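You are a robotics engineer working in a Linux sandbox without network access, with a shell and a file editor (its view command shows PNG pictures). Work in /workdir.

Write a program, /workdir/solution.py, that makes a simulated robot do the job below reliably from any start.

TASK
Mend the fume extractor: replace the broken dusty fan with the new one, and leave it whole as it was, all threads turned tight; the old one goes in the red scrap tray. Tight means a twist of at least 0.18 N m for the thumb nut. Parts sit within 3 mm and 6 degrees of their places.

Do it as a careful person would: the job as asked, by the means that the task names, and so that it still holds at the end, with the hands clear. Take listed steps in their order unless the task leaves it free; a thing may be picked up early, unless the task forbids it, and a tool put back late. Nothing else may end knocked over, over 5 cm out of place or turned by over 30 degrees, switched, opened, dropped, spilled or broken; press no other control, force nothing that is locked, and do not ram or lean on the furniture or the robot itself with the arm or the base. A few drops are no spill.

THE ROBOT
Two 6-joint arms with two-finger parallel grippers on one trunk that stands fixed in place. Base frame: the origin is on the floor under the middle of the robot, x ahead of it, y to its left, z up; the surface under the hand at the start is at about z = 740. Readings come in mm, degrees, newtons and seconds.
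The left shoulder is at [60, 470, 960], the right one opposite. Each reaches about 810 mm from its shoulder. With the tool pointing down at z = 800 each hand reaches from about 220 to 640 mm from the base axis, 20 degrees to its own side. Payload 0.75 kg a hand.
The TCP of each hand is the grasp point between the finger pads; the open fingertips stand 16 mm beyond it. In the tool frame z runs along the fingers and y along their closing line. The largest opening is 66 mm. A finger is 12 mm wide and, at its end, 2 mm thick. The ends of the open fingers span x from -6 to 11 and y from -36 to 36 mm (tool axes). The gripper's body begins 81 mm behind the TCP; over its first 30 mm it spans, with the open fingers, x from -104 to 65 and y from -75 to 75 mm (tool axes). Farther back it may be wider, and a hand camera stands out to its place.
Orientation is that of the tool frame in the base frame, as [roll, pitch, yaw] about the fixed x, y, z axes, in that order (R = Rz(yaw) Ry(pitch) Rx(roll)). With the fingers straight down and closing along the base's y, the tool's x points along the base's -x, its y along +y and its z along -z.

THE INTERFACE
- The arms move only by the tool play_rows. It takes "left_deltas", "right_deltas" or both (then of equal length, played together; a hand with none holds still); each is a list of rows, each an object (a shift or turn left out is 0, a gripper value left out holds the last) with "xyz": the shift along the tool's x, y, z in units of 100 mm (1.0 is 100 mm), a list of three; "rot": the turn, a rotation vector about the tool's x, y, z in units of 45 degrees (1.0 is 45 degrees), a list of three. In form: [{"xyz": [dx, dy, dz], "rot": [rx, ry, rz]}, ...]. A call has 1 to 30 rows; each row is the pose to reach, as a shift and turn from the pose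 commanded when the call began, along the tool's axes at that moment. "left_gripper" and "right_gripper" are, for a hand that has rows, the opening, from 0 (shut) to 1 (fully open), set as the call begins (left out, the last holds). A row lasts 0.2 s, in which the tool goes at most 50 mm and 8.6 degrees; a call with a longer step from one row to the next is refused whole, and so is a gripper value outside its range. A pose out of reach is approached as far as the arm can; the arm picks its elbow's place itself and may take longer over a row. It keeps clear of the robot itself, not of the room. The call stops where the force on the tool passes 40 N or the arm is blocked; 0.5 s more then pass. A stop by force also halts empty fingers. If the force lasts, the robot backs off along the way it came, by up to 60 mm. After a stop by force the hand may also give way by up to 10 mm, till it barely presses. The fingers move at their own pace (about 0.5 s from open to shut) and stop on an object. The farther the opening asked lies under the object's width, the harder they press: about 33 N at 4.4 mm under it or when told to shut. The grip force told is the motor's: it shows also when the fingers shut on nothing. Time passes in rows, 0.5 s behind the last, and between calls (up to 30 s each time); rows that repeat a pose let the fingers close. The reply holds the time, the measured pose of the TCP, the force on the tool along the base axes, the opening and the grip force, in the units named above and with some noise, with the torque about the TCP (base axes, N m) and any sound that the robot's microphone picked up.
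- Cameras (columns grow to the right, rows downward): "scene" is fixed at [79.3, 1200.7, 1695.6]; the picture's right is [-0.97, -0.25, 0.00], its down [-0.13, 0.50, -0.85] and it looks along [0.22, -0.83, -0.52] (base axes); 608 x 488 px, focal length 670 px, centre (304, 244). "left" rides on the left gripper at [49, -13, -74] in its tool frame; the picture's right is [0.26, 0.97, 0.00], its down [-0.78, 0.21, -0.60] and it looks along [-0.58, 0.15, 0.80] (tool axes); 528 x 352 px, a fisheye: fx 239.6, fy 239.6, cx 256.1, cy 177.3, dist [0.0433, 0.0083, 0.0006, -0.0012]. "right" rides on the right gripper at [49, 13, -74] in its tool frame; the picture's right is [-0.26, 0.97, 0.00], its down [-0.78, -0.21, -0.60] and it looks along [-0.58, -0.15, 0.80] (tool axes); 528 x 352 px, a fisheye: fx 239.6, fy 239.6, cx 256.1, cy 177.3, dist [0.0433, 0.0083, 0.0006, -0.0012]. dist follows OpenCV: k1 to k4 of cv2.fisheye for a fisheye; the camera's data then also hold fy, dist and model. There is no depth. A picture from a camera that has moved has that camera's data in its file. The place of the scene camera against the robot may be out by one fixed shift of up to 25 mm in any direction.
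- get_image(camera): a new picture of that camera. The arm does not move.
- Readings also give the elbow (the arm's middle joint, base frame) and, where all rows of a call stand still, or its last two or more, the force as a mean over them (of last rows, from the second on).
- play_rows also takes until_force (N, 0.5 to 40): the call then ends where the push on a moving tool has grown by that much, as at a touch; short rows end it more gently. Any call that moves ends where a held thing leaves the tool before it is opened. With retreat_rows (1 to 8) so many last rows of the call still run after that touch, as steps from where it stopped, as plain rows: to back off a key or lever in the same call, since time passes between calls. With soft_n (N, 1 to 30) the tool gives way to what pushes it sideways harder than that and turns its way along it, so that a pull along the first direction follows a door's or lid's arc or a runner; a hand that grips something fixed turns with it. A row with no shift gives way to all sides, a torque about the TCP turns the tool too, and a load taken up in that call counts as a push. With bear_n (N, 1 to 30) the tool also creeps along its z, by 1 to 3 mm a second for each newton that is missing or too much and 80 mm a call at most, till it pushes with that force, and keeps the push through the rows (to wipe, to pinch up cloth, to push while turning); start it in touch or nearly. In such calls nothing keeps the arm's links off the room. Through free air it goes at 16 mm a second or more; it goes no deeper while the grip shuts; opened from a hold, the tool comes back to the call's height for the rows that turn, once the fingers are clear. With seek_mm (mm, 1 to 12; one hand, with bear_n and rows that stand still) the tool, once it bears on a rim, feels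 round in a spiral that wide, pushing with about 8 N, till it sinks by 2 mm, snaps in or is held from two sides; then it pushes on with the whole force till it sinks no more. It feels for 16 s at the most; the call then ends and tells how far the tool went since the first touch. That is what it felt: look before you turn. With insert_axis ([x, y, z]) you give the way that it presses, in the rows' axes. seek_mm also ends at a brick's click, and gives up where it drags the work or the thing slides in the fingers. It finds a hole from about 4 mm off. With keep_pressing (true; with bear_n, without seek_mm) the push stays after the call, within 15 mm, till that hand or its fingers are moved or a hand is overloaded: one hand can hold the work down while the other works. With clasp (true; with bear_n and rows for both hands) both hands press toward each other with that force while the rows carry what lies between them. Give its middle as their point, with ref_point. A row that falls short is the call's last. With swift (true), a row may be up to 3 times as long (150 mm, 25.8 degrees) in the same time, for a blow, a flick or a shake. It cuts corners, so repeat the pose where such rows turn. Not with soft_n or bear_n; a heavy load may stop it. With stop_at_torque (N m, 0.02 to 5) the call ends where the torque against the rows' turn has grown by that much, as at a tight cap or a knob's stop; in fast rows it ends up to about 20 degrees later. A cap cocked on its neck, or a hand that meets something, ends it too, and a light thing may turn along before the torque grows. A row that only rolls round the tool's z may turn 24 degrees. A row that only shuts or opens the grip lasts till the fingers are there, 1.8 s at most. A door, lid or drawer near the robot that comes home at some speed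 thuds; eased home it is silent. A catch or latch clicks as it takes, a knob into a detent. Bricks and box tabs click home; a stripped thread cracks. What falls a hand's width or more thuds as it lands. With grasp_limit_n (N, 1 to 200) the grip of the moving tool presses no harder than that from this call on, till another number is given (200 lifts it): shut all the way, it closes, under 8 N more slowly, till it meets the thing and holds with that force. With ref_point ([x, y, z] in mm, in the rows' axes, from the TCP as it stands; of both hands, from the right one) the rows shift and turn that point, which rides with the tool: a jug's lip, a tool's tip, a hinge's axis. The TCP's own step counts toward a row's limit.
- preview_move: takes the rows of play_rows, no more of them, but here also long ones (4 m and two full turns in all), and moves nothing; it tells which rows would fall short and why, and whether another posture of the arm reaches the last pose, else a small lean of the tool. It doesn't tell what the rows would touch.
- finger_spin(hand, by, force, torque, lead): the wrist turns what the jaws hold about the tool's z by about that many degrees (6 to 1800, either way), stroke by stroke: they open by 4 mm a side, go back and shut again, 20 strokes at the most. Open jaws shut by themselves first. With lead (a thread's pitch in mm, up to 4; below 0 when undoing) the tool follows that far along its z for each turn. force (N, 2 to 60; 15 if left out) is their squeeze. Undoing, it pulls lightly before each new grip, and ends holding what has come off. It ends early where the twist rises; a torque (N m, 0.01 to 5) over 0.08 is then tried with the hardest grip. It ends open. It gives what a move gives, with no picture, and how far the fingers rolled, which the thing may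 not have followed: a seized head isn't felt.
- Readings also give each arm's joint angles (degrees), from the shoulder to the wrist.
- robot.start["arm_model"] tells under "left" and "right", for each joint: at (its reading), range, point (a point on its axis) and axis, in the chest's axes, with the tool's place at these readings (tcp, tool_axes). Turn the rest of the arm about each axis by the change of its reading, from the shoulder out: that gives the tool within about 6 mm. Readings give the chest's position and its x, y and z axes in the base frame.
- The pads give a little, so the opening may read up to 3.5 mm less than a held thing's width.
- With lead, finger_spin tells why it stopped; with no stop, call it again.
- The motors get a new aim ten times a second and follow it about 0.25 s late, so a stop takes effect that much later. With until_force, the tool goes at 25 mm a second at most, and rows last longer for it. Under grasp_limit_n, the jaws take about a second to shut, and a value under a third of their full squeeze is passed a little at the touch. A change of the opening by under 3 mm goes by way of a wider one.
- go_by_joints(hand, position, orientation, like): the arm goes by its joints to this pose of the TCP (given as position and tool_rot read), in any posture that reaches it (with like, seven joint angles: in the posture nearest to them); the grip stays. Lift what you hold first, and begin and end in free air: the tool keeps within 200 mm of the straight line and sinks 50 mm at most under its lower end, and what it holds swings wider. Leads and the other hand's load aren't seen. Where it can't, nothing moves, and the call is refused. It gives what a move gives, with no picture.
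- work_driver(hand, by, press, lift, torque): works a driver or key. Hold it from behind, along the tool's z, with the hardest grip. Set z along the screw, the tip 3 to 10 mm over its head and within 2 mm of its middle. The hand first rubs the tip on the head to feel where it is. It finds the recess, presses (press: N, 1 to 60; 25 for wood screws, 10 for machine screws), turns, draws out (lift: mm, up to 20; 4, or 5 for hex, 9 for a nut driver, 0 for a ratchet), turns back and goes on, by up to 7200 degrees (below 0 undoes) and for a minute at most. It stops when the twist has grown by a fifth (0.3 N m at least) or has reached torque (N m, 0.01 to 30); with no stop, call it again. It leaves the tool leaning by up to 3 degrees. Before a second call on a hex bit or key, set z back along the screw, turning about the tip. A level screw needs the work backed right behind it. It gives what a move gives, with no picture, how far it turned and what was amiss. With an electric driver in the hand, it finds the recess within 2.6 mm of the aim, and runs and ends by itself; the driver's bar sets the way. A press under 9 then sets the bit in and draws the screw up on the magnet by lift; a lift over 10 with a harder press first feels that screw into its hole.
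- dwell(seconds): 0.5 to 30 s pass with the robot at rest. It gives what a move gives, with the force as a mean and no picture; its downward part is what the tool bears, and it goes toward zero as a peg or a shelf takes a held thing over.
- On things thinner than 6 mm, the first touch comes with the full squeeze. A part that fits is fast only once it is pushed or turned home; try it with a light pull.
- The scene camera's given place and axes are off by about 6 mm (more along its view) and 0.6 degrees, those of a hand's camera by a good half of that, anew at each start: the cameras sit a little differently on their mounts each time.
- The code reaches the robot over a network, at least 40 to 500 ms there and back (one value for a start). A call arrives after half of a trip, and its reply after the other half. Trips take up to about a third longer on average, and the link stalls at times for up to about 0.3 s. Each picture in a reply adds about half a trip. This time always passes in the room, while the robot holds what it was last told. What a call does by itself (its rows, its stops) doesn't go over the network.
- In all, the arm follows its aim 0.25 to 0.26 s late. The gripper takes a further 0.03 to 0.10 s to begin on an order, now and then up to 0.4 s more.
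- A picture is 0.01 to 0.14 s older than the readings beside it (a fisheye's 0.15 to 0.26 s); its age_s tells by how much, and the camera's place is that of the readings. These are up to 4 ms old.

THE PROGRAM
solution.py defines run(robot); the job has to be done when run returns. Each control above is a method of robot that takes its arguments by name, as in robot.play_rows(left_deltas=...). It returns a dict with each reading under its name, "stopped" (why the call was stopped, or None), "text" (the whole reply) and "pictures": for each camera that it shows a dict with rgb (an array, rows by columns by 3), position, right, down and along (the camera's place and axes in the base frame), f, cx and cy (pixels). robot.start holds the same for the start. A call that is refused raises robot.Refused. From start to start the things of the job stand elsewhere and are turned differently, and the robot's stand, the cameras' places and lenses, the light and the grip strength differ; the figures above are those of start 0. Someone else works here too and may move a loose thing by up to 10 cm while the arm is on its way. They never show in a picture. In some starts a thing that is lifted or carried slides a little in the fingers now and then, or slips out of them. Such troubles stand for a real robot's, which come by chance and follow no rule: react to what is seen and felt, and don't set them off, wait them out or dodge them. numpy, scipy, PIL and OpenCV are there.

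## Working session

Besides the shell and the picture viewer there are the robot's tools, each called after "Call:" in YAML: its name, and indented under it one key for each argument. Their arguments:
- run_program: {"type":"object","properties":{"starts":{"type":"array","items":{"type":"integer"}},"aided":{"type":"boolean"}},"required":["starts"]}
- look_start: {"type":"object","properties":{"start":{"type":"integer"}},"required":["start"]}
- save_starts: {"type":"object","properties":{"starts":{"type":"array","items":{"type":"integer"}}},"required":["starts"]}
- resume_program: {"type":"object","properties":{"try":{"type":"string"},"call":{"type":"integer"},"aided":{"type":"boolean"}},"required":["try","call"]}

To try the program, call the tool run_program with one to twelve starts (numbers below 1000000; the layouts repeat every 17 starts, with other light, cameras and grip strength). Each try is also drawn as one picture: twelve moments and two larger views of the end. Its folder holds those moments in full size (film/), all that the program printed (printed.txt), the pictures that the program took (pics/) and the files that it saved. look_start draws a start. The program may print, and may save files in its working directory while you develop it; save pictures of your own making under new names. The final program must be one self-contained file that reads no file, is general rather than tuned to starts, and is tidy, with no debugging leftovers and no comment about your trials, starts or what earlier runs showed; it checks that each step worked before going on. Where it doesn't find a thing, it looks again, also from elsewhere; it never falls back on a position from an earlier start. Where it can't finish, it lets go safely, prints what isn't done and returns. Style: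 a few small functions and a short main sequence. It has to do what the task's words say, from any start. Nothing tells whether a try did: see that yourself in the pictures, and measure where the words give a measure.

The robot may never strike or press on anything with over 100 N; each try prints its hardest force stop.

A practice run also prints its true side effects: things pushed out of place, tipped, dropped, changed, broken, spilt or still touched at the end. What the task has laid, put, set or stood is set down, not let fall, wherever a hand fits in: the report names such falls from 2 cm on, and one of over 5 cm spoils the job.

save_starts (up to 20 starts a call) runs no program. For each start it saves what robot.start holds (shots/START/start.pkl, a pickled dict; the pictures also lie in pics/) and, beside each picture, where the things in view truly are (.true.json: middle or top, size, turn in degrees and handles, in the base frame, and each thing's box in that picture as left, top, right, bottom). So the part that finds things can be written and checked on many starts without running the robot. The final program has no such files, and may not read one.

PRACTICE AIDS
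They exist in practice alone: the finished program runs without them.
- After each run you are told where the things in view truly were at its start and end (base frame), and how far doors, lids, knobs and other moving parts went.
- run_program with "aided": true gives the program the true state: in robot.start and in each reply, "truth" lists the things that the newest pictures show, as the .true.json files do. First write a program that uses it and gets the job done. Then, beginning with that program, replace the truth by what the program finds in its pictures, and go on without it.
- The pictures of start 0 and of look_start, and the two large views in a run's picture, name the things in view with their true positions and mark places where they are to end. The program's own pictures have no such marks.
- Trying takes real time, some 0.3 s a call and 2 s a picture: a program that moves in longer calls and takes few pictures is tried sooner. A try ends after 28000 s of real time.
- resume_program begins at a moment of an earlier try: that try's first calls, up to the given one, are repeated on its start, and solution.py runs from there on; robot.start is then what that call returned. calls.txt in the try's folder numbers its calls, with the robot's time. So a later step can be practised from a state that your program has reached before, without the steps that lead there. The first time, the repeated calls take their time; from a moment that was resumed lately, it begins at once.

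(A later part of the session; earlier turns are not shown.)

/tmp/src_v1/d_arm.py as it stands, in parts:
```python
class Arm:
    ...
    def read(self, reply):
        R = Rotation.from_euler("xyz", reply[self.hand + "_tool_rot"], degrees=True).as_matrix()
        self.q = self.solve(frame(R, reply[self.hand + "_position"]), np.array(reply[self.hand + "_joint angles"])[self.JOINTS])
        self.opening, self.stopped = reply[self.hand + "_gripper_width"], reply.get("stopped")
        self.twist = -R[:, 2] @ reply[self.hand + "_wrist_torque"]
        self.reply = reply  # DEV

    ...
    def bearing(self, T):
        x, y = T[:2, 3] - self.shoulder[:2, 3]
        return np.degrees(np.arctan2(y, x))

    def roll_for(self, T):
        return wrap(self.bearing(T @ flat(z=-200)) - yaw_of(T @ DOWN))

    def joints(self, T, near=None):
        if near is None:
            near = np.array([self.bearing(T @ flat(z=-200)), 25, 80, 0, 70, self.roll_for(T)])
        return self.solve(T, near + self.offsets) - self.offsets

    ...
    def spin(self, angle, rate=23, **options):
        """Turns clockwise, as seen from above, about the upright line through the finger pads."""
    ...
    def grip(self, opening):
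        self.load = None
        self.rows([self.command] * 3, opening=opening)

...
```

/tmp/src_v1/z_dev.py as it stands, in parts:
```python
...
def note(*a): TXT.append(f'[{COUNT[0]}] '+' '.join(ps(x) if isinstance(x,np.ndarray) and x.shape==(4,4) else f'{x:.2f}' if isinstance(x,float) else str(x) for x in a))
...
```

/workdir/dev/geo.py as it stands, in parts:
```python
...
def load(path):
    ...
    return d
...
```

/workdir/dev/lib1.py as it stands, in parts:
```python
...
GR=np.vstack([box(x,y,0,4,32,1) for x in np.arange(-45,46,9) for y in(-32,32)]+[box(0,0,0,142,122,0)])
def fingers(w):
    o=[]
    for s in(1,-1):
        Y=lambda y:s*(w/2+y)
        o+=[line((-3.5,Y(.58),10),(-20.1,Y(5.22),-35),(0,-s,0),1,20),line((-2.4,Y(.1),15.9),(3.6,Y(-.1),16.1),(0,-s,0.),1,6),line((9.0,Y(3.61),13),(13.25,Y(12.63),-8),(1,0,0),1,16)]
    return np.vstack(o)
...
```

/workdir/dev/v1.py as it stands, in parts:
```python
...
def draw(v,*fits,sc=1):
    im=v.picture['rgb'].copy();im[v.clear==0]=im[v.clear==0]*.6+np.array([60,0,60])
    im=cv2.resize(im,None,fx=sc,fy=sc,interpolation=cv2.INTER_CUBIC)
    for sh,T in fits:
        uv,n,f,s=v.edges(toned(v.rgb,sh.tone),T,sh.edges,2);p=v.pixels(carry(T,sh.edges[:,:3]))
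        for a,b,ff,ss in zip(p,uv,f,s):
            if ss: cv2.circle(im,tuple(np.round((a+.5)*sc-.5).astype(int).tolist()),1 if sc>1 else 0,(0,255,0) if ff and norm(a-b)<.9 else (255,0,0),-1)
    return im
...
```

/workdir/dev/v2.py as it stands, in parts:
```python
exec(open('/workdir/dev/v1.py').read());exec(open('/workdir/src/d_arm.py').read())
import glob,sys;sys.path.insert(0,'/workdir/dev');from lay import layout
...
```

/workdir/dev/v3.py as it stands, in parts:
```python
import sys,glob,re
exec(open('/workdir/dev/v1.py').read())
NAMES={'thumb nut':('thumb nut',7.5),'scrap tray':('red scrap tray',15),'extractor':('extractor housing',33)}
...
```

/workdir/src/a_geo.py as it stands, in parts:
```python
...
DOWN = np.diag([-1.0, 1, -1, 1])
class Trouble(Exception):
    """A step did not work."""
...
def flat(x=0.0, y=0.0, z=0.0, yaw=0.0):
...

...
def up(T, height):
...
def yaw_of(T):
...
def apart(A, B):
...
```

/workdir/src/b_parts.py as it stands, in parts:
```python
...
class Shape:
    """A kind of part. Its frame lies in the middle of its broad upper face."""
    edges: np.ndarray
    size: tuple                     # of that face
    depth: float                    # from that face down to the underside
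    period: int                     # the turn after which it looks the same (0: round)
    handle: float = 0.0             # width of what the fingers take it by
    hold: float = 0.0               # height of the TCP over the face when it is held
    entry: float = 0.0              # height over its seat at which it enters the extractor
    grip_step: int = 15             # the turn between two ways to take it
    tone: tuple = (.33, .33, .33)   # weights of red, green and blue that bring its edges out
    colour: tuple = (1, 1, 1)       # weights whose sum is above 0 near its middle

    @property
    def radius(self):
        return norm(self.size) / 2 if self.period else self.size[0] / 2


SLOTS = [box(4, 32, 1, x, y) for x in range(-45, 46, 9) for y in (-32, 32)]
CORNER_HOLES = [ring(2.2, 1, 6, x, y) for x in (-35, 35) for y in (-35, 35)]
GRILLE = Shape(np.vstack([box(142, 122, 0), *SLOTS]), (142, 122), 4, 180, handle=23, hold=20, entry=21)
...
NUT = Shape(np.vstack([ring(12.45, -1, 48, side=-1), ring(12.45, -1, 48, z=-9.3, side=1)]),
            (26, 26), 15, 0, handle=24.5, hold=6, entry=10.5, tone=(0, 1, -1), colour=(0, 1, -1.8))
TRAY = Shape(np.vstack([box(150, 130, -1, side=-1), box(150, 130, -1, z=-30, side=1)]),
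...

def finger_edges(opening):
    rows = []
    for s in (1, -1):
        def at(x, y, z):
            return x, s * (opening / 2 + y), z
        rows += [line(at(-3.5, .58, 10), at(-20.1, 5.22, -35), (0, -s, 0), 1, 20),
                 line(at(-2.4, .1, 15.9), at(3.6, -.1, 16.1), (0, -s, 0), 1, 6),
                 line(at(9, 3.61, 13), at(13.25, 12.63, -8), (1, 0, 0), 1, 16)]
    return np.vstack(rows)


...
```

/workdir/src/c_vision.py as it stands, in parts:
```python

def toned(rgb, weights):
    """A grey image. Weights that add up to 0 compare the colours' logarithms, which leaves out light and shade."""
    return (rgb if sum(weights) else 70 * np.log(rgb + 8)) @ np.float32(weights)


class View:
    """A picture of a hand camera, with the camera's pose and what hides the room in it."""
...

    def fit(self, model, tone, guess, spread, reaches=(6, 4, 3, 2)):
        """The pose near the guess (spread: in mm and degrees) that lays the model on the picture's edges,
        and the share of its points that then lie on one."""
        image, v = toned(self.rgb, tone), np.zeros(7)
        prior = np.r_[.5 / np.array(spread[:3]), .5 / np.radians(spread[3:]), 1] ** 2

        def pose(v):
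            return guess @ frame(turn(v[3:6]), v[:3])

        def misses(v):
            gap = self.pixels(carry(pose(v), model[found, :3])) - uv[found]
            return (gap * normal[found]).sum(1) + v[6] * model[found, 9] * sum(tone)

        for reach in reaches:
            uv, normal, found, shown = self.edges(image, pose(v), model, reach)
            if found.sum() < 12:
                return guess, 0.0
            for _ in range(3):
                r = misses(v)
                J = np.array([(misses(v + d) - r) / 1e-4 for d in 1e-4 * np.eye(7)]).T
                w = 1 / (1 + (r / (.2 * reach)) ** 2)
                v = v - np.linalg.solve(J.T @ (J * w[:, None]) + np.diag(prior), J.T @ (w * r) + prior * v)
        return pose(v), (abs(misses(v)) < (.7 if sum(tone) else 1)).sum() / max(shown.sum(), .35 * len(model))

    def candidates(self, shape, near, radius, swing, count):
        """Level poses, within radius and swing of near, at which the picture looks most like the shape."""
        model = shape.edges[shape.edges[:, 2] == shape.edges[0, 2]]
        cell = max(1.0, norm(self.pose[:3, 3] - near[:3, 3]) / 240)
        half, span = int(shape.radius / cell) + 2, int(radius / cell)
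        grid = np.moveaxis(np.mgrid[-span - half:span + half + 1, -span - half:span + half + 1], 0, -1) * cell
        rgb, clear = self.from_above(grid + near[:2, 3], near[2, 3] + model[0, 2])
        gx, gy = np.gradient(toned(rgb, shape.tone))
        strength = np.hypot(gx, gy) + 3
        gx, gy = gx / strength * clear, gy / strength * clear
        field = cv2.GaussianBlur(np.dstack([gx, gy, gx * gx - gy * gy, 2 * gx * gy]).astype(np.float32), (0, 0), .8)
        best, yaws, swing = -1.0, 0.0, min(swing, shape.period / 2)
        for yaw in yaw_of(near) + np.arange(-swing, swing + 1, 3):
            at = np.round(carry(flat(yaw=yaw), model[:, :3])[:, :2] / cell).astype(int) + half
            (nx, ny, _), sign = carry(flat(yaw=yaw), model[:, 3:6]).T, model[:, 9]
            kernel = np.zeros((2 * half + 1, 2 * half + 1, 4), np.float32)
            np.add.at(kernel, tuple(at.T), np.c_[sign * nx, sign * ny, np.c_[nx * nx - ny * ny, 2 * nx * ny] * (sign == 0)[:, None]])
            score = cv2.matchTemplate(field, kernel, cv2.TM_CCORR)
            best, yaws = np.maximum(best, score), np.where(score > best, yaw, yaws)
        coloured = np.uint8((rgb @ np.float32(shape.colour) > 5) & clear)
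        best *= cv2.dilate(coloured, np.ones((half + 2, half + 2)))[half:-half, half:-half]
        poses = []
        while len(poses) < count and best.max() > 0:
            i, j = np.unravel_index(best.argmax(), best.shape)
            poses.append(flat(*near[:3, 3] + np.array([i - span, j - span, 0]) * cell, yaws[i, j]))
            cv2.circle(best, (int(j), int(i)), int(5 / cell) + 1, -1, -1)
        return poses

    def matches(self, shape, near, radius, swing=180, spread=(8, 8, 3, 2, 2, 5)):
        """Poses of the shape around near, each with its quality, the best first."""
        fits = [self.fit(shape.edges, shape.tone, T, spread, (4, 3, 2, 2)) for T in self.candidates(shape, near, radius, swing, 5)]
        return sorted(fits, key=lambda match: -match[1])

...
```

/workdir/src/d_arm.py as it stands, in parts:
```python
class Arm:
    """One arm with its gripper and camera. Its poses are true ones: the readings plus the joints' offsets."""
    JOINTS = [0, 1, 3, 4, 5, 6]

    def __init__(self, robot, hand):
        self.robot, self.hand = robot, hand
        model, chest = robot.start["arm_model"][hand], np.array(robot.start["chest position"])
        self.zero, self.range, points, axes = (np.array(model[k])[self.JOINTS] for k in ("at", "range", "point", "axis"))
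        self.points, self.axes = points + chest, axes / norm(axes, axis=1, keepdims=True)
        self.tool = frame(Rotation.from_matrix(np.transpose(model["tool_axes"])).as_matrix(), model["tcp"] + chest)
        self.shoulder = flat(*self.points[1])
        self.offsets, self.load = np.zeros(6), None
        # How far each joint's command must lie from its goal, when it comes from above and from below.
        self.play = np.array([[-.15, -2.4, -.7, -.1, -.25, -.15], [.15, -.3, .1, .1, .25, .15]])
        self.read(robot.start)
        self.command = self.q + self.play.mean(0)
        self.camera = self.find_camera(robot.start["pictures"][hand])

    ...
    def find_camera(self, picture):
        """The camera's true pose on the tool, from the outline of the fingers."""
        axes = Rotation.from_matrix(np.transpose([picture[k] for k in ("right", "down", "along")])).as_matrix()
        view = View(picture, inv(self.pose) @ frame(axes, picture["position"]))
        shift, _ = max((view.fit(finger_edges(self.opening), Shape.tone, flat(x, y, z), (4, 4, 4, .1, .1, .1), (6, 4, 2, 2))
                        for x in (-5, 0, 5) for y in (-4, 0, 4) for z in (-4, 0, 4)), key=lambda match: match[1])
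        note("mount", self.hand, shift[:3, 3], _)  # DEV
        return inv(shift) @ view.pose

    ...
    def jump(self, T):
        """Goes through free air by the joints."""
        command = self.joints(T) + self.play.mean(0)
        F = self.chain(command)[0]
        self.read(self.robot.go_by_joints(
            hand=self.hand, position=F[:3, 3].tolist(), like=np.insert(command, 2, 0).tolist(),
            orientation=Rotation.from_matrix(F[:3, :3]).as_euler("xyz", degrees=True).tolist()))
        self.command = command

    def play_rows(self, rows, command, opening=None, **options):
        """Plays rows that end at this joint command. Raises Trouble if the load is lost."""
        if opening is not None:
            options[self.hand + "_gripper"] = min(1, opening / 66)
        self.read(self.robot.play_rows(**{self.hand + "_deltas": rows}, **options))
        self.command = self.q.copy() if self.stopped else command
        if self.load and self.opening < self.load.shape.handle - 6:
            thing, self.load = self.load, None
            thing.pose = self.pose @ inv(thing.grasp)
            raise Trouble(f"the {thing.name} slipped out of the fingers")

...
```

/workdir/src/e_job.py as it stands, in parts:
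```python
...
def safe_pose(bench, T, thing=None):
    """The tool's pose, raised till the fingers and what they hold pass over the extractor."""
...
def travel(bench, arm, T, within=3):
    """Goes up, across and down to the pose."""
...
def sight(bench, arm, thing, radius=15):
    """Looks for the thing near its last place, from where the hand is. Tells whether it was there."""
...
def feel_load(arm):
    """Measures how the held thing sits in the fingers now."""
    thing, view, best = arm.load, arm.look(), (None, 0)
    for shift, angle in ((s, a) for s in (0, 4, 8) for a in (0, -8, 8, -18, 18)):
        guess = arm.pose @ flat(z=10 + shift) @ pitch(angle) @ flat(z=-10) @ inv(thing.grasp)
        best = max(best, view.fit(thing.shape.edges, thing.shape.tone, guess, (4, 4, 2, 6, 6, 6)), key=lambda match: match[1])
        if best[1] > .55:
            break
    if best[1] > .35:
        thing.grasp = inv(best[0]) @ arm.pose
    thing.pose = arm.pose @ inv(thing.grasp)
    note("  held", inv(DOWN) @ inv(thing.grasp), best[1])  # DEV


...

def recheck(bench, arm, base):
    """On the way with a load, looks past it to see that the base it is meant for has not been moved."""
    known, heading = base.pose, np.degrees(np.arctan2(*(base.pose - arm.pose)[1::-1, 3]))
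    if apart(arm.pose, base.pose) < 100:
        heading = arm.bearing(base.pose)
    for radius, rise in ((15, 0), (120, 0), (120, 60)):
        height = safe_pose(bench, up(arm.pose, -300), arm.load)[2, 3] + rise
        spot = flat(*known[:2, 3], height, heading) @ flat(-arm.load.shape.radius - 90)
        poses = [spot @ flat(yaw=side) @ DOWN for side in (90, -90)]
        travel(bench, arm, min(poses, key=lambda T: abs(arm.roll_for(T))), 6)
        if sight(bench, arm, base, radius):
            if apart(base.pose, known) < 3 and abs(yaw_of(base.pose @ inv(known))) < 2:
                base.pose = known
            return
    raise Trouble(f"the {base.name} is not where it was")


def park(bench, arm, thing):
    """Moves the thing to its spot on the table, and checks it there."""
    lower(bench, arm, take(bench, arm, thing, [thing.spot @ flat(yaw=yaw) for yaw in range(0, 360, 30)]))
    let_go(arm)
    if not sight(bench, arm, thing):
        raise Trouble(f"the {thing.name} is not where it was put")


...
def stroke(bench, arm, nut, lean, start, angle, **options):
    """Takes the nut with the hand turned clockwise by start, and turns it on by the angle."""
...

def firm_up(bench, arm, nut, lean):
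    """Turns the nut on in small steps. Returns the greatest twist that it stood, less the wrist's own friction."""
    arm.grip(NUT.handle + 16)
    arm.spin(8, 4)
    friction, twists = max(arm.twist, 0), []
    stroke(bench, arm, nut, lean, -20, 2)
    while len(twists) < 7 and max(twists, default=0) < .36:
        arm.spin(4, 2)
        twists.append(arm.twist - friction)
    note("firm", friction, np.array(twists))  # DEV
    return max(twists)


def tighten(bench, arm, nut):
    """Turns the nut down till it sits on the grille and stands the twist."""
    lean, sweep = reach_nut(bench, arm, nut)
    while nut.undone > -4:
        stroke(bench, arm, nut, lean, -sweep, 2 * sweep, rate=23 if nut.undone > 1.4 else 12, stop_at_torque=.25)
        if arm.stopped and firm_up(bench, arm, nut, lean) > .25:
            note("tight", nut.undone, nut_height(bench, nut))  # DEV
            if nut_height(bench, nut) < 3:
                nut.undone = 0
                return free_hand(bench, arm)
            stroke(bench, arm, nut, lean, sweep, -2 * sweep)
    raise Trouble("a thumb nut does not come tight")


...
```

```bash
cd /workdir; python3 - <<'E'
def sub(p,*pairs):
    s=open(p).read()
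    for a,b in pairs:
        assert a in s,(p,a)
        s=s.replace(a,b)
    open(p,'w').write(s)
sub('src/c_vision.py',('''def toned(rgb, weights):
    """A grey image. Weights that add up to 0 compare the colours' logarithms, which leaves out light and shade."""
    return (rgb if sum(weights) else 70 * np.log(rgb + 8)) @ np.float32(weights)


''',''),
("def fit(self, model, tone, guess, spread, reaches=(6, 4, 3, 2)):","def fit(self, shape, guess, spread, reaches=(6, 4, 3, 2)):"),
("lays the model on","lays the shape on"),
("image, v = toned(self.rgb, tone), np.zeros(7)","model, image, v = shape.edges, shape.grey(self.rgb), np.zeros(7)"),
("* model[found, 9] * sum(tone)","* model[found, 9] * (not shape.shiny)"),
("(abs(misses(v)) < (.7 if sum(tone) else 1)).sum() / max(shown.sum(), .35 * len(model))","(abs(misses(v)) < (1 if shape.shiny else .7)).sum() / max(shown.sum(), .35 * (1 - abs(model[:, 10]) / 2).sum())"),
("toned(rgb, shape.tone)","shape.grey(rgb)"),
("self.fit(shape.edges, shape.tone, T,","self.fit(shape, T,"))
sub('src/b_parts.py',("    size: tuple                     #","    size: tuple = (0, 0)            #"),("    depth: float                    #","    depth: float = 0.0              #"),("    period: int                     #","    period: int = 0                 #"),
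("near its middle\n","near its middle\n    shiny: bool = False             # whether only the ratio of its colours can be trusted\n"),
("else self.size[0] / 2\n","else self.size[0] / 2\n\n    def grey(self, rgb):\n        return (70 * np.log(rgb + 8) if self.shiny else rgb) @ np.float32(self.tone)\n"),
("colour=(0, 1, -1.8))","colour=(0, 1, -1.8), shiny=True)"),
("def finger_edges(","def fingers("),("(1, 0, 0), 1, 16)]\n    return np.vstack(rows)","(1, 0, 0), 1, 16)]\n    return Shape(np.vstack(rows))"))
sub('src/d_arm.py',("finger_edges(self.opening), Shape.tone,","fingers(self.opening),"),
('''    JOINTS = [0, 1, 3, 4, 5, 6]
''','''    JOINTS = [0, 1, 3, 4, 5, 6]
    # How far each joint's command must lie from its goal, when it comes from above and from below.
    PLAY = [[-.15, -2.3, -.7, -.1, -.25, -.15], [.15, -.2, .1, .1, .25, .15]]
'''),
('''        self.offsets, self.load = np.zeros(6), None
        # How far each joint's command must lie from its goal, when it comes from above and from below.
        self.play = np.array([[-.15, -2.4, -.7, -.1, -.25, -.15], [.15, -.3, .1, .1, .25, .15]])
''','''        self.offsets, self.play, self.load = np.zeros(6), np.array(self.PLAY), None
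'''),
('''        command = self.joints(T) + self.play.mean(0)
''','''        self.play = np.array(self.PLAY)
        command = self.joints(T) + self.play.mean(0)
'''),
('''        self.command = self.q.copy() if self.stopped else command
''','''        self.command = command
        if self.stopped:
            self.command, self.play = self.q.copy(), self.play - self.play.mean(0)
'''))
s=open('src/e_job.py').read()
a=s.index('def recheck');b=s.index('def park(')
s=s[:a]+'''def recheck(bench, arm, base, within):
    """On the way with a load, looks past it at the base it is meant for, till two looks agree on where that is."""
    heading = np.degrees(np.arctan2(*(base.pose - arm.pose)[1::-1, 3])) if apart(arm.pose, base.pose) > 100 else arm.bearing(base.pose)
    for rise in (10, 60, 0, 110, 30):
        known, height = base.pose, safe_pose(bench, up(arm.pose, -300), arm.load)[2, 3] + rise
        spot = flat(*known[:2, 3], height, heading) @ flat(-arm.load.shape.radius - 90)
        poses = [spot @ flat(yaw=side) @ DOWN for side in (90, -90)]
        travel(bench, arm, min(poses, key=lambda T: abs(arm.roll_for(T))), 6)
        seen = sight(bench, arm, base) or sight(bench, arm, base, 120)
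        if seen and apart(base.pose, known) < within and abs(yaw_of(base.pose @ inv(known))) < within:
            base.pose = known
            return
    raise Trouble(f"the {base.name} is not where it was")


'''+s[b:]
a=s.index('def firm_up');b=s.index('def tighten(')
s=s[:a]+'''def firm_up(bench, arm, nut, lean):
    """Turns the nut on in small steps. Tells whether it stood the twist, beyond the wrist's own friction."""
    arm.grip(NUT.handle + 16)
    arm.spin(6, 3)
    friction, twists = max(arm.twist, 0), [0, 0]
    stroke(bench, arm, nut, lean, -25, 2)
    for _ in range(12):
        arm.spin(4, 2)
        twists.append(arm.twist - friction)
        note("firm", friction, np.array(twists))  # DEV
        if min(twists[-2:]) > .33 or min(twists[-3:]) > .22:
            return True
    return False


'''+s[b:]
s=s.replace("firm_up(bench, arm, nut, lean) > .25","firm_up(bench, arm, nut, lean)").replace("recheck(bench, arm, base)\n","recheck(bench, arm, base, 1.5 * slack)\n").replace("view.fit(thing.shape.edges, thing.shape.tone, guess","view.fit(thing.shape, guess")
open('src/e_job.py','w').write(s)
sub('dev/v1.py',("toned(v.rgb,sh.tone)","sh.grey(v.rgb)"))
E
dev/mk.sh - && echo ok
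```

```text
ok
```

Call:
run_program:
  starts: [1,2,3,4,5,14]
  aided: true

```text
start 1: the program ran to its end; ended at 780 s after 434 calls; force stops 0; side effects: none; picture: runs/019_start1/film.png
truly, at the start (base frame, mm): extractor housing middle [323.0, -176.0, 789.0], turned -64.0 degrees; new fan middle [471.0, -381.0, 758.0], turned 13.0 degrees; carbon filter middle [323.0, -176.0, 805.0], turned -64.0 degrees; extractor grille middle [323.0, -176.0, 828.0], turned -64.0 degrees; thumb nut middle [296.0, -120.0, 829.0], turned -64.0 degrees; thumb nut middle [350.0, -232.0, 829.0], turned -64.0 degrees; scrap top [408.0, 173.0, 744.0], turned -68.0 degrees; red scrap tray middle [408.0, 173.0, 755.0], turned -68.0 degrees; leaflet middle [643.0, -118.0, 873.0], turned -90.0 degrees; green plug middle [384.0, 396.0, 746.0], turned -90.0 degrees
truly, at the end (base frame, mm): extractor housing middle [323.0, -176.0, 789.0], turned -64.0 degrees; new fan middle [471.0, -381.0, 758.0], turned 13.0 degrees; carbon filter middle [265.0, -360.0, 752.0], turned -150.0 degrees; extractor grille middle [289.0, -548.0, 750.0], turned -120.0 degrees; thumb nut middle [427.0, -524.0, 747.0], turned -89.0 degrees; thumb nut middle [499.0, -264.0, 747.0], turned -55.0 degrees; broken dusty fan middle [265.0, -1.0, 758.0], turned -60.0 degrees; scrap top [408.0, 173.0, 744.0], turned -68.0 degrees; red scrap tray middle [408.0, 173.0, 755.0], turned -68.0 degrees; leaflet middle [643.0, -118.0, 873.0], turned -90.0 degrees
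Stopped: row 1 steps farther than a row can; nothing moved. Not done: scrap old fan, fit new fan, fit filter, fit grille, fit thumb nut, tighten thumb nut, fit thumb nut, tighten thumb nut, stow.

start 2: the program ran to its end; ended at 1880 s after 1051 calls; force stops 0; side effects: none; picture: runs/019_start2/film.png
truly, at the start (base frame, mm): extractor housing middle [565.0, -243.0, 789.0], turned -95.0 degrees; new fan middle [380.0, -409.0, 758.0], turned 162.0 degrees; carbon filter middle [565.0, -243.0, 805.0], turned -95.0 degrees; extractor grille middle [565.0, -243.0, 828.0], turned -95.0 degrees; thumb nut middle [570.0, -181.0, 829.0], turned -95.0 degrees; thumb nut middle [560.0, -304.0, 829.0], turned -95.0 degrees; scrap top [482.0, -3.0, 744.0], turned -84.0 degrees; red scrap tray middle [482.0, -3.0, 755.0], turned -84.0 degrees; green plug middle [484.0, 346.0, 746.0], turned -90.0 degrees
truly, at the end (base frame, mm): extractor housing middle [564.0, -189.0, 789.0], turned -116.0 degrees; new fan middle [564.0, -188.0, 772.0], turned 154.0 degrees; carbon filter middle [565.0, -188.0, 805.0], turned -116.0 degrees; extractor grille middle [565.0, -188.0, 828.0], turned -116.0 degrees; thumb nut middle [592.0, -133.0, 829.0], turned 55.0 degrees; thumb nut middle [537.0, -244.0, 829.0], turned -82.0 degrees; broken dusty fan middle [483.0, 1.0, 762.0], turned -85.0 degrees; scrap top [482.0, -3.0, 744.0], turned -85.0 degrees; yellow plug middle [484.0, 460.0, 746.0], turned -90.0 degrees; green plug middle [484.0, 346.0, 746.0], turned -90.0 degrees
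The extractor is mended.

start 3: the program ran to its end; ended at 670 s after 424 calls; force stops 0; side effects: none; picture: runs/019_start3/film.png
truly, at the start (base frame, mm): extractor housing middle [294.0, -76.0, 789.0], turned -36.0 degrees; new fan middle [495.0, -62.0, 758.0], turned 90.0 degrees; carbon filter middle [294.0, -76.0, 805.0], turned -36.0 degrees; extractor grille middle [294.0, -76.0, 828.0], turned -36.0 degrees; thumb nut middle [244.0, -39.0, 829.0], turned -36.0 degrees; thumb nut middle [344.0, -113.0, 829.0], turned -36.0 degrees; scrap top [489.0, 250.0, 744.0], turned -70.0 degrees; red scrap tray middle [489.0, 250.0, 755.0], turned -70.0 degrees
truly, at the end (base frame, mm): extractor housing middle [293.0, -76.0, 789.0], turned -37.0 degrees; new fan middle [495.0, -62.0, 758.0], turned 90.0 degrees; carbon filter middle [282.0, -272.0, 752.0], turned -150.0 degrees; extractor grille middle [285.0, -451.0, 750.0], turned -90.0 degrees; thumb nut middle [464.0, -349.0, 747.0], turned -56.0 degrees; thumb nut middle [487.0, -234.0, 747.0], turned -9.0 degrees; broken dusty fan middle [293.0, -76.0, 772.0], turned -36.0 degrees; scrap top [489.0, 250.0, 744.0], turned -70.0 degrees; red scrap tray middle [489.0, 250.0, 755.0], turned -70.0 degrees
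Stopped: row 1 steps farther than a row can; nothing moved. Not done: scrap old fan, fit new fan, fit filter, fit grille, fit thumb nut, tighten thumb nut, fit thumb nut, tighten thumb nut, stow.

start 4: the program ran to its end; ended at 695 s after 422 calls; force stops 0; side effects: none; picture: runs/019_start4/film.png
truly, at the start (base frame, mm): extractor housing middle [354.0, -84.0, 789.0], turned -167.0 degrees; new fan middle [431.0, -341.0, 758.0], turned -123.0 degrees; carbon filter middle [354.0, -84.0, 805.0], turned -167.0 degrees; extractor grille middle [354.0, -84.0, 828.0], turned -167.0 degrees; thumb nut middle [415.0, -70.0, 829.0], turned -167.0 degrees; thumb nut middle [294.0, -98.0, 829.0], turned -167.0 degrees; scrap top [329.0, 158.0, 744.0], turned -93.0 degrees; red scrap tray middle [329.0, 158.0, 755.0], turned -93.0 degrees; leaflet middle [675.0, 59.0, 873.0], turned -78.0 degrees
truly, at the end (base frame, mm): extractor housing middle [354.0, -85.0, 789.0], turned -167.0 degrees; new fan middle [431.0, -341.0, 758.0], turned -123.0 degrees; carbon filter middle [274.0, -260.0, 752.0], turned -150.0 degrees; extractor grille middle [281.0, -473.0, 750.0], turned 150.0 degrees; thumb nut middle [497.0, -220.0, 747.0], turned -145.0 degrees; thumb nut middle [473.0, -487.0, 747.0], turned 163.0 degrees; broken dusty fan middle [354.0, -85.0, 772.0], turned -167.0 degrees; scrap top [329.0, 158.0, 744.0], turned -93.0 degrees; red scrap tray middle [329.0, 158.0, 755.0], turned -93.0 degrees; leaflet middle [675.0, 59.0, 873.0], turned -78.0 degrees
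Stopped: row 1 steps farther than a row can; nothing moved. Not done: scrap old fan, fit new fan, fit filter, fit grille, fit thumb nut, tighten thumb nut, fit thumb nut, tighten thumb nut, stow.

start 5: the program ran to its end; ended at 760 s after 430 calls; force stops 0; side effects: none; picture: runs/019_start5/film.png
truly, at the start (base frame, mm): extractor housing middle [439.0, -120.0, 789.0], turned -66.0 degrees; new fan middle [413.0, -284.0, 758.0], turned -67.0 degrees; carbon filter middle [439.0, -120.0, 805.0], turned -66.0 degrees; extractor grille middle [439.0, -120.0, 828.0], turned -66.0 degrees; thumb nut middle [414.0, -63.0, 829.0], turned -66.0 degrees; thumb nut middle [465.0, -176.0, 829.0], turned -66.0 degrees; scrap top [384.0, 115.0, 744.0], turned -106.0 degrees; red scrap tray middle [384.0, 115.0, 755.0], turned -106.0 degrees
truly, at the end (base frame, mm): extractor housing middle [439.0, -120.0, 789.0], turned -66.0 degrees; new fan middle [413.0, -284.0, 758.0], turned -67.0 degrees; carbon filter middle [295.0, -460.0, 752.0], turned -180.0 degrees; extractor grille middle [480.0, -495.0, 750.0], turned -120.0 degrees; thumb nut middle [303.0, -344.0, 747.0], turned -60.0 degrees; thumb nut middle [283.0, -236.0, 747.0], turned -28.0 degrees; broken dusty fan middle [275.0, -8.0, 758.0], turned -30.0 degrees; scrap top [384.0, 115.0, 744.0], turned -106.0 degrees; red scrap tray middle [384.0, 115.0, 755.0], turned -106.0 degrees; green plug middle [434.0, 346.0, 746.0], turned -90.0 degrees
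Stopped: row 1 steps farther than a row can; nothing moved. Not done: scrap old fan, fit new fan, fit filter, fit grille, fit thumb nut, tighten thumb nut, fit thumb nut, tighten thumb nut, stow.

start 14: the program ran to its end; ended at 936 s after 571 calls; force stops 0; side effects: none; picture: runs/019_start14/film.png
truly, at the start (base frame, mm): extractor housing middle [500.0, -86.0, 789.0], turned -92.0 degrees; new fan middle [397.0, -340.0, 758.0], turned 73.0 degrees; carbon filter middle [500.0, -86.0, 805.0], turned -92.0 degrees; extractor grille middle [500.0, -86.0, 828.0], turned -92.0 degrees; thumb nut middle [502.0, -24.0, 829.0], turned -92.0 degrees; thumb nut middle [498.0, -148.0, 829.0], turned -92.0 degrees; scrap top [493.0, 142.0, 744.0], turned -91.0 degrees; red scrap tray middle [493.0, 142.0, 755.0], turned -91.0 degrees; green plug middle [384.0, 396.0, 746.0], turned -90.0 degrees; leaflet middle [700.0, -110.0, 873.0], turned -83.0 degrees
truly, at the end (base frame, mm): extractor housing middle [489.0, -90.0, 789.0], turned -85.0 degrees; new fan middle [397.0, -340.0, 758.0], turned 73.0 degrees; carbon filter middle [314.0, -223.0, 752.0], turned -149.0 degrees; extractor grille middle [311.0, -538.0, 750.0], turned -149.0 degrees; thumb nut middle [533.0, -278.0, 747.0], turned -56.0 degrees; thumb nut middle [489.0, -459.0, 747.0], turned -80.0 degrees; broken dusty fan middle [268.0, -2.0, 758.0], turned -59.0 degrees; scrap top [493.0, 142.0, 744.0], turned -91.0 degrees; red scrap tray middle [493.0, 142.0, 755.0], turned -91.0 degrees; green plug middle [384.0, 396.0, 746.0], turned -90.0 degrees
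Stopped: row 1 steps farther than a row can; nothing moved. Not done: scrap old fan, fit new fan, fit filter, fit grille, fit thumb nut, tighten thumb nut, fit thumb nut, tighten thumb nut, stow.
```

```bash
cd /workdir; for s in 1 3; do echo == $s; sed -n '/STEP scrap/,$p' runs/019_start$s/log.txt | cut -c1-230 | head -40; done; for s in 1 2 3 4 5 14; do echo == $s; grep -n "TROUBLE\|  go \|>>" runs/019_start$s/log.txt | cut -c1-150 | head -30; done
```

```text
== 1
[336] STEP scrap old fan
[341] sight extractor [ 320.83 -174.81  820.87] yaw -63.5 tilt 0.0 0.66
[348] plan old fan 0 roll -7.93 6.96 [260.     0.   764.53] yaw -60.0 tilt 0.0
[352] sight old fan [ 320.57 -174.61  777.92] yaw -63.5 tilt 0.0 0.80
[359]   held [  0.44  -0.1  -16.5 ] yaw -120.2 tilt 0.5 0.67
[363]   held [  0.33  -0.14 -16.43] yaw -120.1 tilt 1.0 0.70
[363] lowered old fan [ 0.83  0.36 -0.85] yaw -0.0 tilt 0.3
[367] sight old fan [260.9   -0.15 763.59] yaw -60.2 tilt 0.0 0.68
[372] calibrate 0.69 [  0.4    0.3   -0.29  -1.03   0.36  -0.01 263.81  -1.02 764.04 -61.06] 0.04 0.02
[374]   >> play_rows ['left hand out of reach, approached as far as the arm can: row 4 (row 4: joint 6 at its end (1 is at the shoulder); short by 2.0 mm and 5.0 degrees)']
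[375]   >> play_rows ['left hand out of reach, approached as far as the arm can: row 1 (row 1: joint 6 at its end (1 is at the shoulder); short by 1.0 mm and 6.0 degrees)']
[375] TROUBLE row 1 steps farther than a row can; nothing moved
[381] sight old fan [261.42  -0.15 763.43] yaw -60.2 tilt 0.0 0.73
[385] calibrate 0.72 [  0.42   0.67  -0.94  -1.08   1.22   0.01 263.57   0.17 763.86 -61.12] 0.05 0.02
[387]   >> play_rows ['left hand out of reach, approached as far as the arm can: row 4 (row 4: joint 6 at its end (1 is at the shoulder); short by 2.0 mm and 5.0 degrees)']
[388]   >> play_rows ['left hand out of reach, approached as far as the arm can: row 1 (row 1: joint 6 at its end (1 is at the shoulder); short by 1.0 mm and 6.0 degrees)']
[388] TROUBLE row 1 steps farther than a row can; nothing moved
[394] sight old fan [261.04  -0.13 763.7 ] yaw -60.3 tilt 0.0 0.73
[398] calibrate 0.69 [  0.57   0.65  -0.93  -1.45   1.22  -0.02 263.89   0.38 764.06 -61.58] 0.05 0.02
[400]   >> play_rows ['left hand out of reach, approached as far as the arm can: row 4 (row 4: joint 6 at its end (1 is at the shoulder); short by 2.0 mm and 5.0 degrees)']
[401]   >> play_rows ['left hand out of reach, approached as far as the arm can: row 1 (row 1: joint 6 at its end (1 is at the shoulder); short by 1.0 mm and 6.0 degrees)']
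[401] TROUBLE row 1 steps farther than a row can; nothing moved
[407] sight old fan [261.35  -0.16 763.14] yaw -60.2 tilt 0.0 0.73
[411] calibrate 0.68 [  0.33   0.7   -0.99  -0.86   1.29   0.04 263.06   0.17 763.6  -60.83] 0.05 0.02
[413]   >> play_rows ['left hand out of reach, approached as far as the arm can: row 4 (row 4: joint 6 at its end (1 is at the shoulder); short by 2.0 mm and 5.0 degrees)']
[414]   >> play_rows ['left hand out of reach, approached as far as the arm can: row 1 (row 1: joint 6 at its end (1 is at the shoulder); short by 0.0 mm and 6.0 degrees)']
[414] TROUBLE row 1 steps farther than a row can; nothing moved
[420] sight old fan [261.04  -0.02 763.56] yaw -60.2 tilt 0.0 0.75
[424] calibrate 0.72 [  0.48   0.59  -0.83  -1.25   1.1   -0.03 263.73   0.05 763.93 -61.31] 0.04 0.02
[426]   >> play_rows ['left hand out of reach, approached as far as the arm can: row 4 (row 4: joint 6 at its end (1 is at the shoulder); short by 2.0 mm and 5.0 degrees)']
[427]   >> play_rows ['left hand out of reach, approached as far as the arm can: row 1 (row 1: joint 6 at its end (1 is at the shoulder); short by 0.0 mm and 6.0 degrees)']
[427] TROUBLE row 1 steps farther than a row can; nothing moved
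[429] cpu 37.02
== 3
[353] STEP scrap old fan
[358] sight extractor [284.05 -70.57 820.02] yaw -36.7 tilt 0.0 0.75
[362] calibrate 0.87 [ -0.67   0.6   -1.37   1.86   1.46   0.17 292.06 -78.58 776.31 -35.79] 0.11 0.03
[364]   >> play_rows ['left hand out of reach, approached as far as the arm can: row 4 (row 4: joint 6 at its end (1 is at the shoulder); short by 2.0 mm and 5.0 degrees)']
[365]   >> play_rows ['left hand out of reach, approached as far as the arm can: row 1 (row 1: joint 6 at its end (1 is at the shoulder); short by 1.0 mm and 6.0 degrees)']
[365] TROUBLE row 1 steps farther than a row can; nothing moved
[371] sight extractor [283.9  -70.49 819.72] yaw -36.7 tilt 0.0 0.72
[375] calibrate 0.84 [ -0.75   0.29  -0.75   2.1    0.81   0.   291.88 -79.63 776.25 -35.81] 0.06 0.02
[377]   >> play_rows ['left hand out of reach, approached as far as the arm can: row 4 (row 4: joint 6 at its end (1 is at the shoulder); short by 2.0 mm and 5.0 degrees)']
[378]   >> play_rows ['left hand out of reach, approached as far as the arm can: row 1 (row 1: joint 6 at its end (1 is at the shoulder); short by 1.0 mm and 6.0 degrees)']
[378] TROUBLE row 1 steps farther than a row can; nothing moved
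[384] sight extractor [283.94 -70.63 820.14] yaw -36.6 tilt 0.0 0.71
[388] calibrate 0.85 [ -0.73   0.56  -1.34   2.04   1.41  -0.05 291.79 -78.66 776.46 -35.81] 0.11 0.03
[390]   >> play_rows ['left hand out of reach, approached as far as the arm can: row 4 (row 4: joint 6 at its end (1 is at the shoulder); short by 2.0 mm and 5.0 degrees)']
[391]   >> play_rows ['left hand out of reach, approached as far as the arm can: row 1 (row 1: joint 6 at its end (1 is at the shoulder); short by 1.0 mm and 6.0 degrees)']
[391] TROUBLE row 1 steps farther than a row can; nothing moved
[397] sight extractor [283.69 -70.5  820.12] yaw -36.6 tilt 0.0 0.69
[401] calibrate 0.87 [ -0.72   0.44  -1.1    2.     1.18  -0.02 292.03 -79.14 776.49 -35.74] 0.09 0.03
[403]   >> play_rows ['left hand out of reach, approached as far as the arm can: row 4 (row 4: joint 6 at its end (1 is at the shoulder); short by 2.0 mm and 5.0 degrees)']
[404]   >> play_rows ['left hand out of reach, approached as far as the arm can: row 1 (row 1: joint 6 at its end (1 is at the shoulder); short by 1.0 mm and 6.0 degrees)']
[404] TROUBLE row 1 steps farther than a row can; nothing moved
[410] sight extractor [284.   -70.53 820.06] yaw -36.6 tilt 0.0 0.71
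[414] calibrate 0.90 [ -0.68   0.71  -1.6    1.91   1.7   -0.04 291.69 -78.39 776.39 -35.89] 0.11 0.03
[416]   >> play_rows ['left hand out of reach, approached as far as the arm can: row 4 (row 4: joint 6 at its end (1 is at the shoulder); short by 2.0 mm and 5.0 degrees)']
[417]   >> play_rows ['left hand out of reach, approached as far as the arm can: row 1 (row 1: joint 6 at its end (1 is at the shoulder); short by 1.0 mm and 6.0 degrees)']
[417] TROUBLE row 1 steps farther than a row can; nothing moved
[419] cpu 40.38
== 1
116:[374]   >> play_rows ['left hand out of reach, approached as far as the arm can: row 4 (row 4: joint 6 at its end (1 is at the shoulder); short by
117:[375]   >> play_rows ['left hand out of reach, approached as far as the arm can: row 1 (row 1: joint 6 at its end (1 is at the shoulder); short by
118:[375] TROUBLE row 1 steps farther than a row can; nothing moved
121:[387]   >> play_rows ['left hand out of reach, approached as far as the arm can: row 4 (row 4: joint 6 at its end (1 is at the shoulder); short by
122:[388]   >> play_rows ['left hand out of reach, approached as far as the arm can: row 1 (row 1: joint 6 at its end (1 is at the shoulder); short by
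123:[388] TROUBLE row 1 steps farther than a row can; nothing moved
126:[400]   >> play_rows ['left hand out of reach, approached as far as the arm can: row 4 (row 4: joint 6 at its end (1 is at the shoulder); short by
127:[401]   >> play_rows ['left hand out of reach, approached as far as the arm can: row 1 (row 1: joint 6 at its end (1 is at the shoulder); short by
128:[401] TROUBLE row 1 steps farther than a row can; nothing moved
131:[413]   >> play_rows ['left hand out of reach, approached as far as the arm can: row 4 (row 4: joint 6 at its end (1 is at the shoulder); short by
132:[414]   >> play_rows ['left hand out of reach, approached as far as the arm can: row 1 (row 1: joint 6 at its end (1 is at the shoulder); short by
133:[414] TROUBLE row 1 steps farther than a row can; nothing moved
136:[426]   >> play_rows ['left hand out of reach, approached as far as the arm can: row 4 (row 4: joint 6 at its end (1 is at the shoulder); short by
137:[427]   >> play_rows ['left hand out of reach, approached as far as the arm can: row 1 (row 1: joint 6 at its end (1 is at the shoulder); short by
138:[427] TROUBLE row 1 steps farther than a row can; nothing moved
== 2
66:[199]   >> play_rows ['stopped in row 14 (right hand): the held thing left the tool; the commanded pose is now the measured one']
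69:[203] TROUBLE a thumb nut is not where it was
94:[286]   >> play_rows ['stopped in row 19 (right hand): the held thing left the tool; the commanded pose is now the measured one']
97:[293] TROUBLE a thumb nut is not where it was
103:[317]   go 4 5 [-1.51  1.32  4.34] 0.87
107:[340]   go 4 3 [ 0.92  0.82 -1.18] 0.25
109:[354]   go 5 3 [3.88 3.5  1.2 ] 1.51
111:[362]   go 5 2.00 [2.23 2.88 0.46] 1.18
116:[386]   go 4 5 [-0.06  0.64  0.63] 3.62
118:[394]   go 4 3 [-2.15 -0.14 -1.92] 0.59
122:[408]   go 4 3 [-0.74  2.74 -1.55] 0.75
163:[555]   go 4 0.73 [-0.42  0.47 -0.89] 0.12
184:[625]   go 5 0.73 [ 0.92 -5.41 -1.27] 1.31
217:[713]   >> play_rows ['stopped in row 24 (right hand): the torque grew by the amount asked; the commanded pose is now the measured one']
237:[765]   go 5 0.73 [-0.02 -0.11 -0.11] 1.86
241:[778]   go 5 0.73 [0.04 0.57 1.33] 1.30
298:[954]   >> play_rows ['stopped in row 9 (right hand): the torque grew by the amount asked; the commanded pose is now the measured one']
323:[1002]   >> play_rows ['stopped in row 3 (right hand): the torque grew by the amount asked; the commanded pose is now the measured one']
342:[1035]   >> play_rows ['stopped in row 3 (right hand): the torque grew by the amount asked; the commanded pose is now the measured one']
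== 3
111:[364]   >> play_rows ['left hand out of reach, approached as far as the arm can: row 4 (row 4: joint 6 at its end (1 is at the shoulder); short by
112:[365]   >> play_rows ['left hand out of reach, approached as far as the arm can: row 1 (row 1: joint 6 at its end (1 is at the shoulder); short by
113:[365] TROUBLE row 1 steps farther than a row can; nothing moved
116:[377]   >> play_rows ['left hand out of reach, approached as far as the arm can: row 4 (row 4: joint 6 at its end (1 is at the shoulder); short by
117:[378]   >> play_rows ['left hand out of reach, approached as far as the arm can: row 1 (row 1: joint 6 at its end (1 is at the shoulder); short by
118:[378] TROUBLE row 1 steps farther than a row can; nothing moved
121:[390]   >> play_rows ['left hand out of reach, approached as far as the arm can: row 4 (row 4: joint 6 at its end (1 is at the shoulder); short by
122:[391]   >> play_rows ['left hand out of reach, approached as far as the arm can: row 1 (row 1: joint 6 at its end (1 is at the shoulder); short by
123:[391] TROUBLE row 1 steps farther than a row can; nothing moved
126:[403]   >> play_rows ['left hand out of reach, approached as far as the arm can: row 4 (row 4: joint 6 at its end (1 is at the shoulder); short by
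127:[404]   >> play_rows ['left hand out of reach, approached as far as the arm can: row 1 (row 1: joint 6 at its end (1 is at the shoulder); short by
128:[404] TROUBLE row 1 steps farther than a row can; nothing moved
131:[416]   >> play_rows ['left hand out of reach, approached as far as the arm can: row 4 (row 4: joint 6 at its end (1 is at the shoulder); short by
132:[417]   >> play_rows ['left hand out of reach, approached as far as the arm can: row 1 (row 1: joint 6 at its end (1 is at the shoulder); short by
133:[417] TROUBLE row 1 steps farther than a row can; nothing moved
== 4
110:[362]   >> play_rows ['left hand out of reach, approached as far as the arm can: row 5 (row 5: joint 6 at its end (1 is at the shoulder); short by
111:[363]   >> play_rows ['left hand out of reach, approached as far as the arm can: row 1 (row 1: joint 6 at its end (1 is at the shoulder); short by
112:[363] TROUBLE row 1 steps farther than a row can; nothing moved
115:[375]   >> play_rows ['left hand out of reach, approached as far as the arm can: row 4 (row 4: joint 6 at its end (1 is at the shoulder); short by
116:[376]   >> play_rows ['left hand out of reach, approached as far as the arm can: row 1 (row 1: joint 6 at its end (1 is at the shoulder); short by
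117:[376] TROUBLE row 1 steps farther than a row can; nothing moved
120:[388]   >> play_rows ['left hand out of reach, approached as far as the arm can: row 4 (row 4: joint 6 at its end (1 is at the shoulder); short by
121:[389]   >> play_rows ['left hand out of reach, approached as far as the arm can: row 1 (row 1: joint 6 at its end (1 is at the shoulder); short by
122:[389] TROUBLE row 1 steps farther than a row can; nothing moved
125:[401]   >> play_rows ['left hand out of reach, approached as far as the arm can: row 4 (row 4: joint 6 at its end (1 is at the shoulder); short by
126:[402]   >> play_rows ['left hand out of reach, approached as far as the arm can: row 1 (row 1: joint 6 at its end (1 is at the shoulder); short by
127:[402] TROUBLE row 1 steps farther than a row can; nothing moved
130:[414]   >> play_rows ['left hand out of reach, approached as far as the arm can: row 4 (row 4: joint 6 at its end (1 is at the shoulder); short by
131:[415]   >> play_rows ['left hand out of reach, approached as far as the arm can: row 1 (row 1: joint 6 at its end (1 is at the shoulder); short by
132:[415] TROUBLE row 1 steps farther than a row can; nothing moved
== 5
114:[370]   >> play_rows ['left hand out of reach, approached as far as the arm can: row 4 (row 4: joint 6 at its end (1 is at the shoulder); short by
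115:[371]   >> play_rows ['left hand out of reach, approached as far as the arm can: row 1 (row 1: joint 6 at its end (1 is at the shoulder); short by
116:[371] TROUBLE row 1 steps farther than a row can; nothing moved
119:[383]   >> play_rows ['left hand out of reach, approached as far as the arm can: row 4 (row 4: joint 6 at its end (1 is at the shoulder); short by
120:[384]   >> play_rows ['left hand out of reach, approached as far as the arm can: row 1 (row 1: joint 6 at its end (1 is at the shoulder); short by
121:[384] TROUBLE row 1 steps farther than a row can; nothing moved
124:[396]   >> play_rows ['left hand out of reach, approached as far as the arm can: row 4 (row 4: joint 6 at its end (1 is at the shoulder); short by
125:[397]   >> play_rows ['left hand out of reach, approached as far as the arm can: row 1 (row 1: joint 6 at its end (1 is at the shoulder); short by
126:[397] TROUBLE row 1 steps farther than a row can; nothing moved
129:[409]   >> play_rows ['left hand out of reach, approached as far as the arm can: row 4 (row 4: joint 6 at its end (1 is at the shoulder); short by
130:[410]   >> play_rows ['left hand out of reach, approached as far as the arm can: row 1 (row 1: joint 6 at its end (1 is at the shoulder); short by
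131:[410] TROUBLE row 1 steps farther than a row can; nothing moved
134:[422]   >> play_rows ['left hand out of reach, approached as far as the arm can: row 4 (row 4: joint 6 at its end (1 is at the shoulder); short by
135:[423]   >> play_rows ['left hand out of reach, approached as far as the arm can: row 1 (row 1: joint 6 at its end (1 is at the shoulder); short by
136:[423] TROUBLE row 1 steps farther than a row can; nothing moved
== 14
159:[511]   >> play_rows ['left hand out of reach, approached as far as the arm can: row 4 (row 4: joint 6 at its end (1 is at the shoulder); short by
160:[512]   >> play_rows ['left hand out of reach, approached as far as the arm can: row 1 (row 1: joint 6 at its end (1 is at the shoulder); short by
161:[512] TROUBLE row 1 steps farther than a row can; nothing moved
164:[524]   >> play_rows ['left hand out of reach, approached as far as the arm can: row 4 (row 4: joint 6 at its end (1 is at the shoulder); short by
165:[525]   >> play_rows ['left hand out of reach, approached as far as the arm can: row 1 (row 1: joint 6 at its end (1 is at the shoulder); short by
166:[525] TROUBLE row 1 steps farther than a row can; nothing moved
169:[537]   >> play_rows ['left hand out of reach, approached as far as the arm can: row 4 (row 4: joint 6 at its end (1 is at the shoulder); short by
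170:[538]   >> play_rows ['left hand out of reach, approached as far as the arm can: row 1 (row 1: joint 6 at its end (1 is at the shoulder); short by
171:[538] TROUBLE row 1 steps farther than a row can; nothing moved
174:[550]   >> play_rows ['left hand out of reach, approached as far as the arm can: row 4 (row 4: joint 6 at its end (1 is at the shoulder); short by
175:[551]   >> play_rows ['left hand out of reach, approached as far as the arm can: row 1 (row 1: joint 6 at its end (1 is at the shoulder); short by
176:[551] TROUBLE row 1 steps farther than a row can; nothing moved
179:[563]   >> play_rows ['left hand out of reach, approached as far as the arm can: row 4 (row 4: joint 6 at its end (1 is at the shoulder); short by
180:[564]   >> play_rows ['left hand out of reach, approached as far as the arm can: row 1 (row 1: joint 6 at its end (1 is at the shoulder); short by
181:[564] TROUBLE row 1 steps farther than a row can; nothing moved
```

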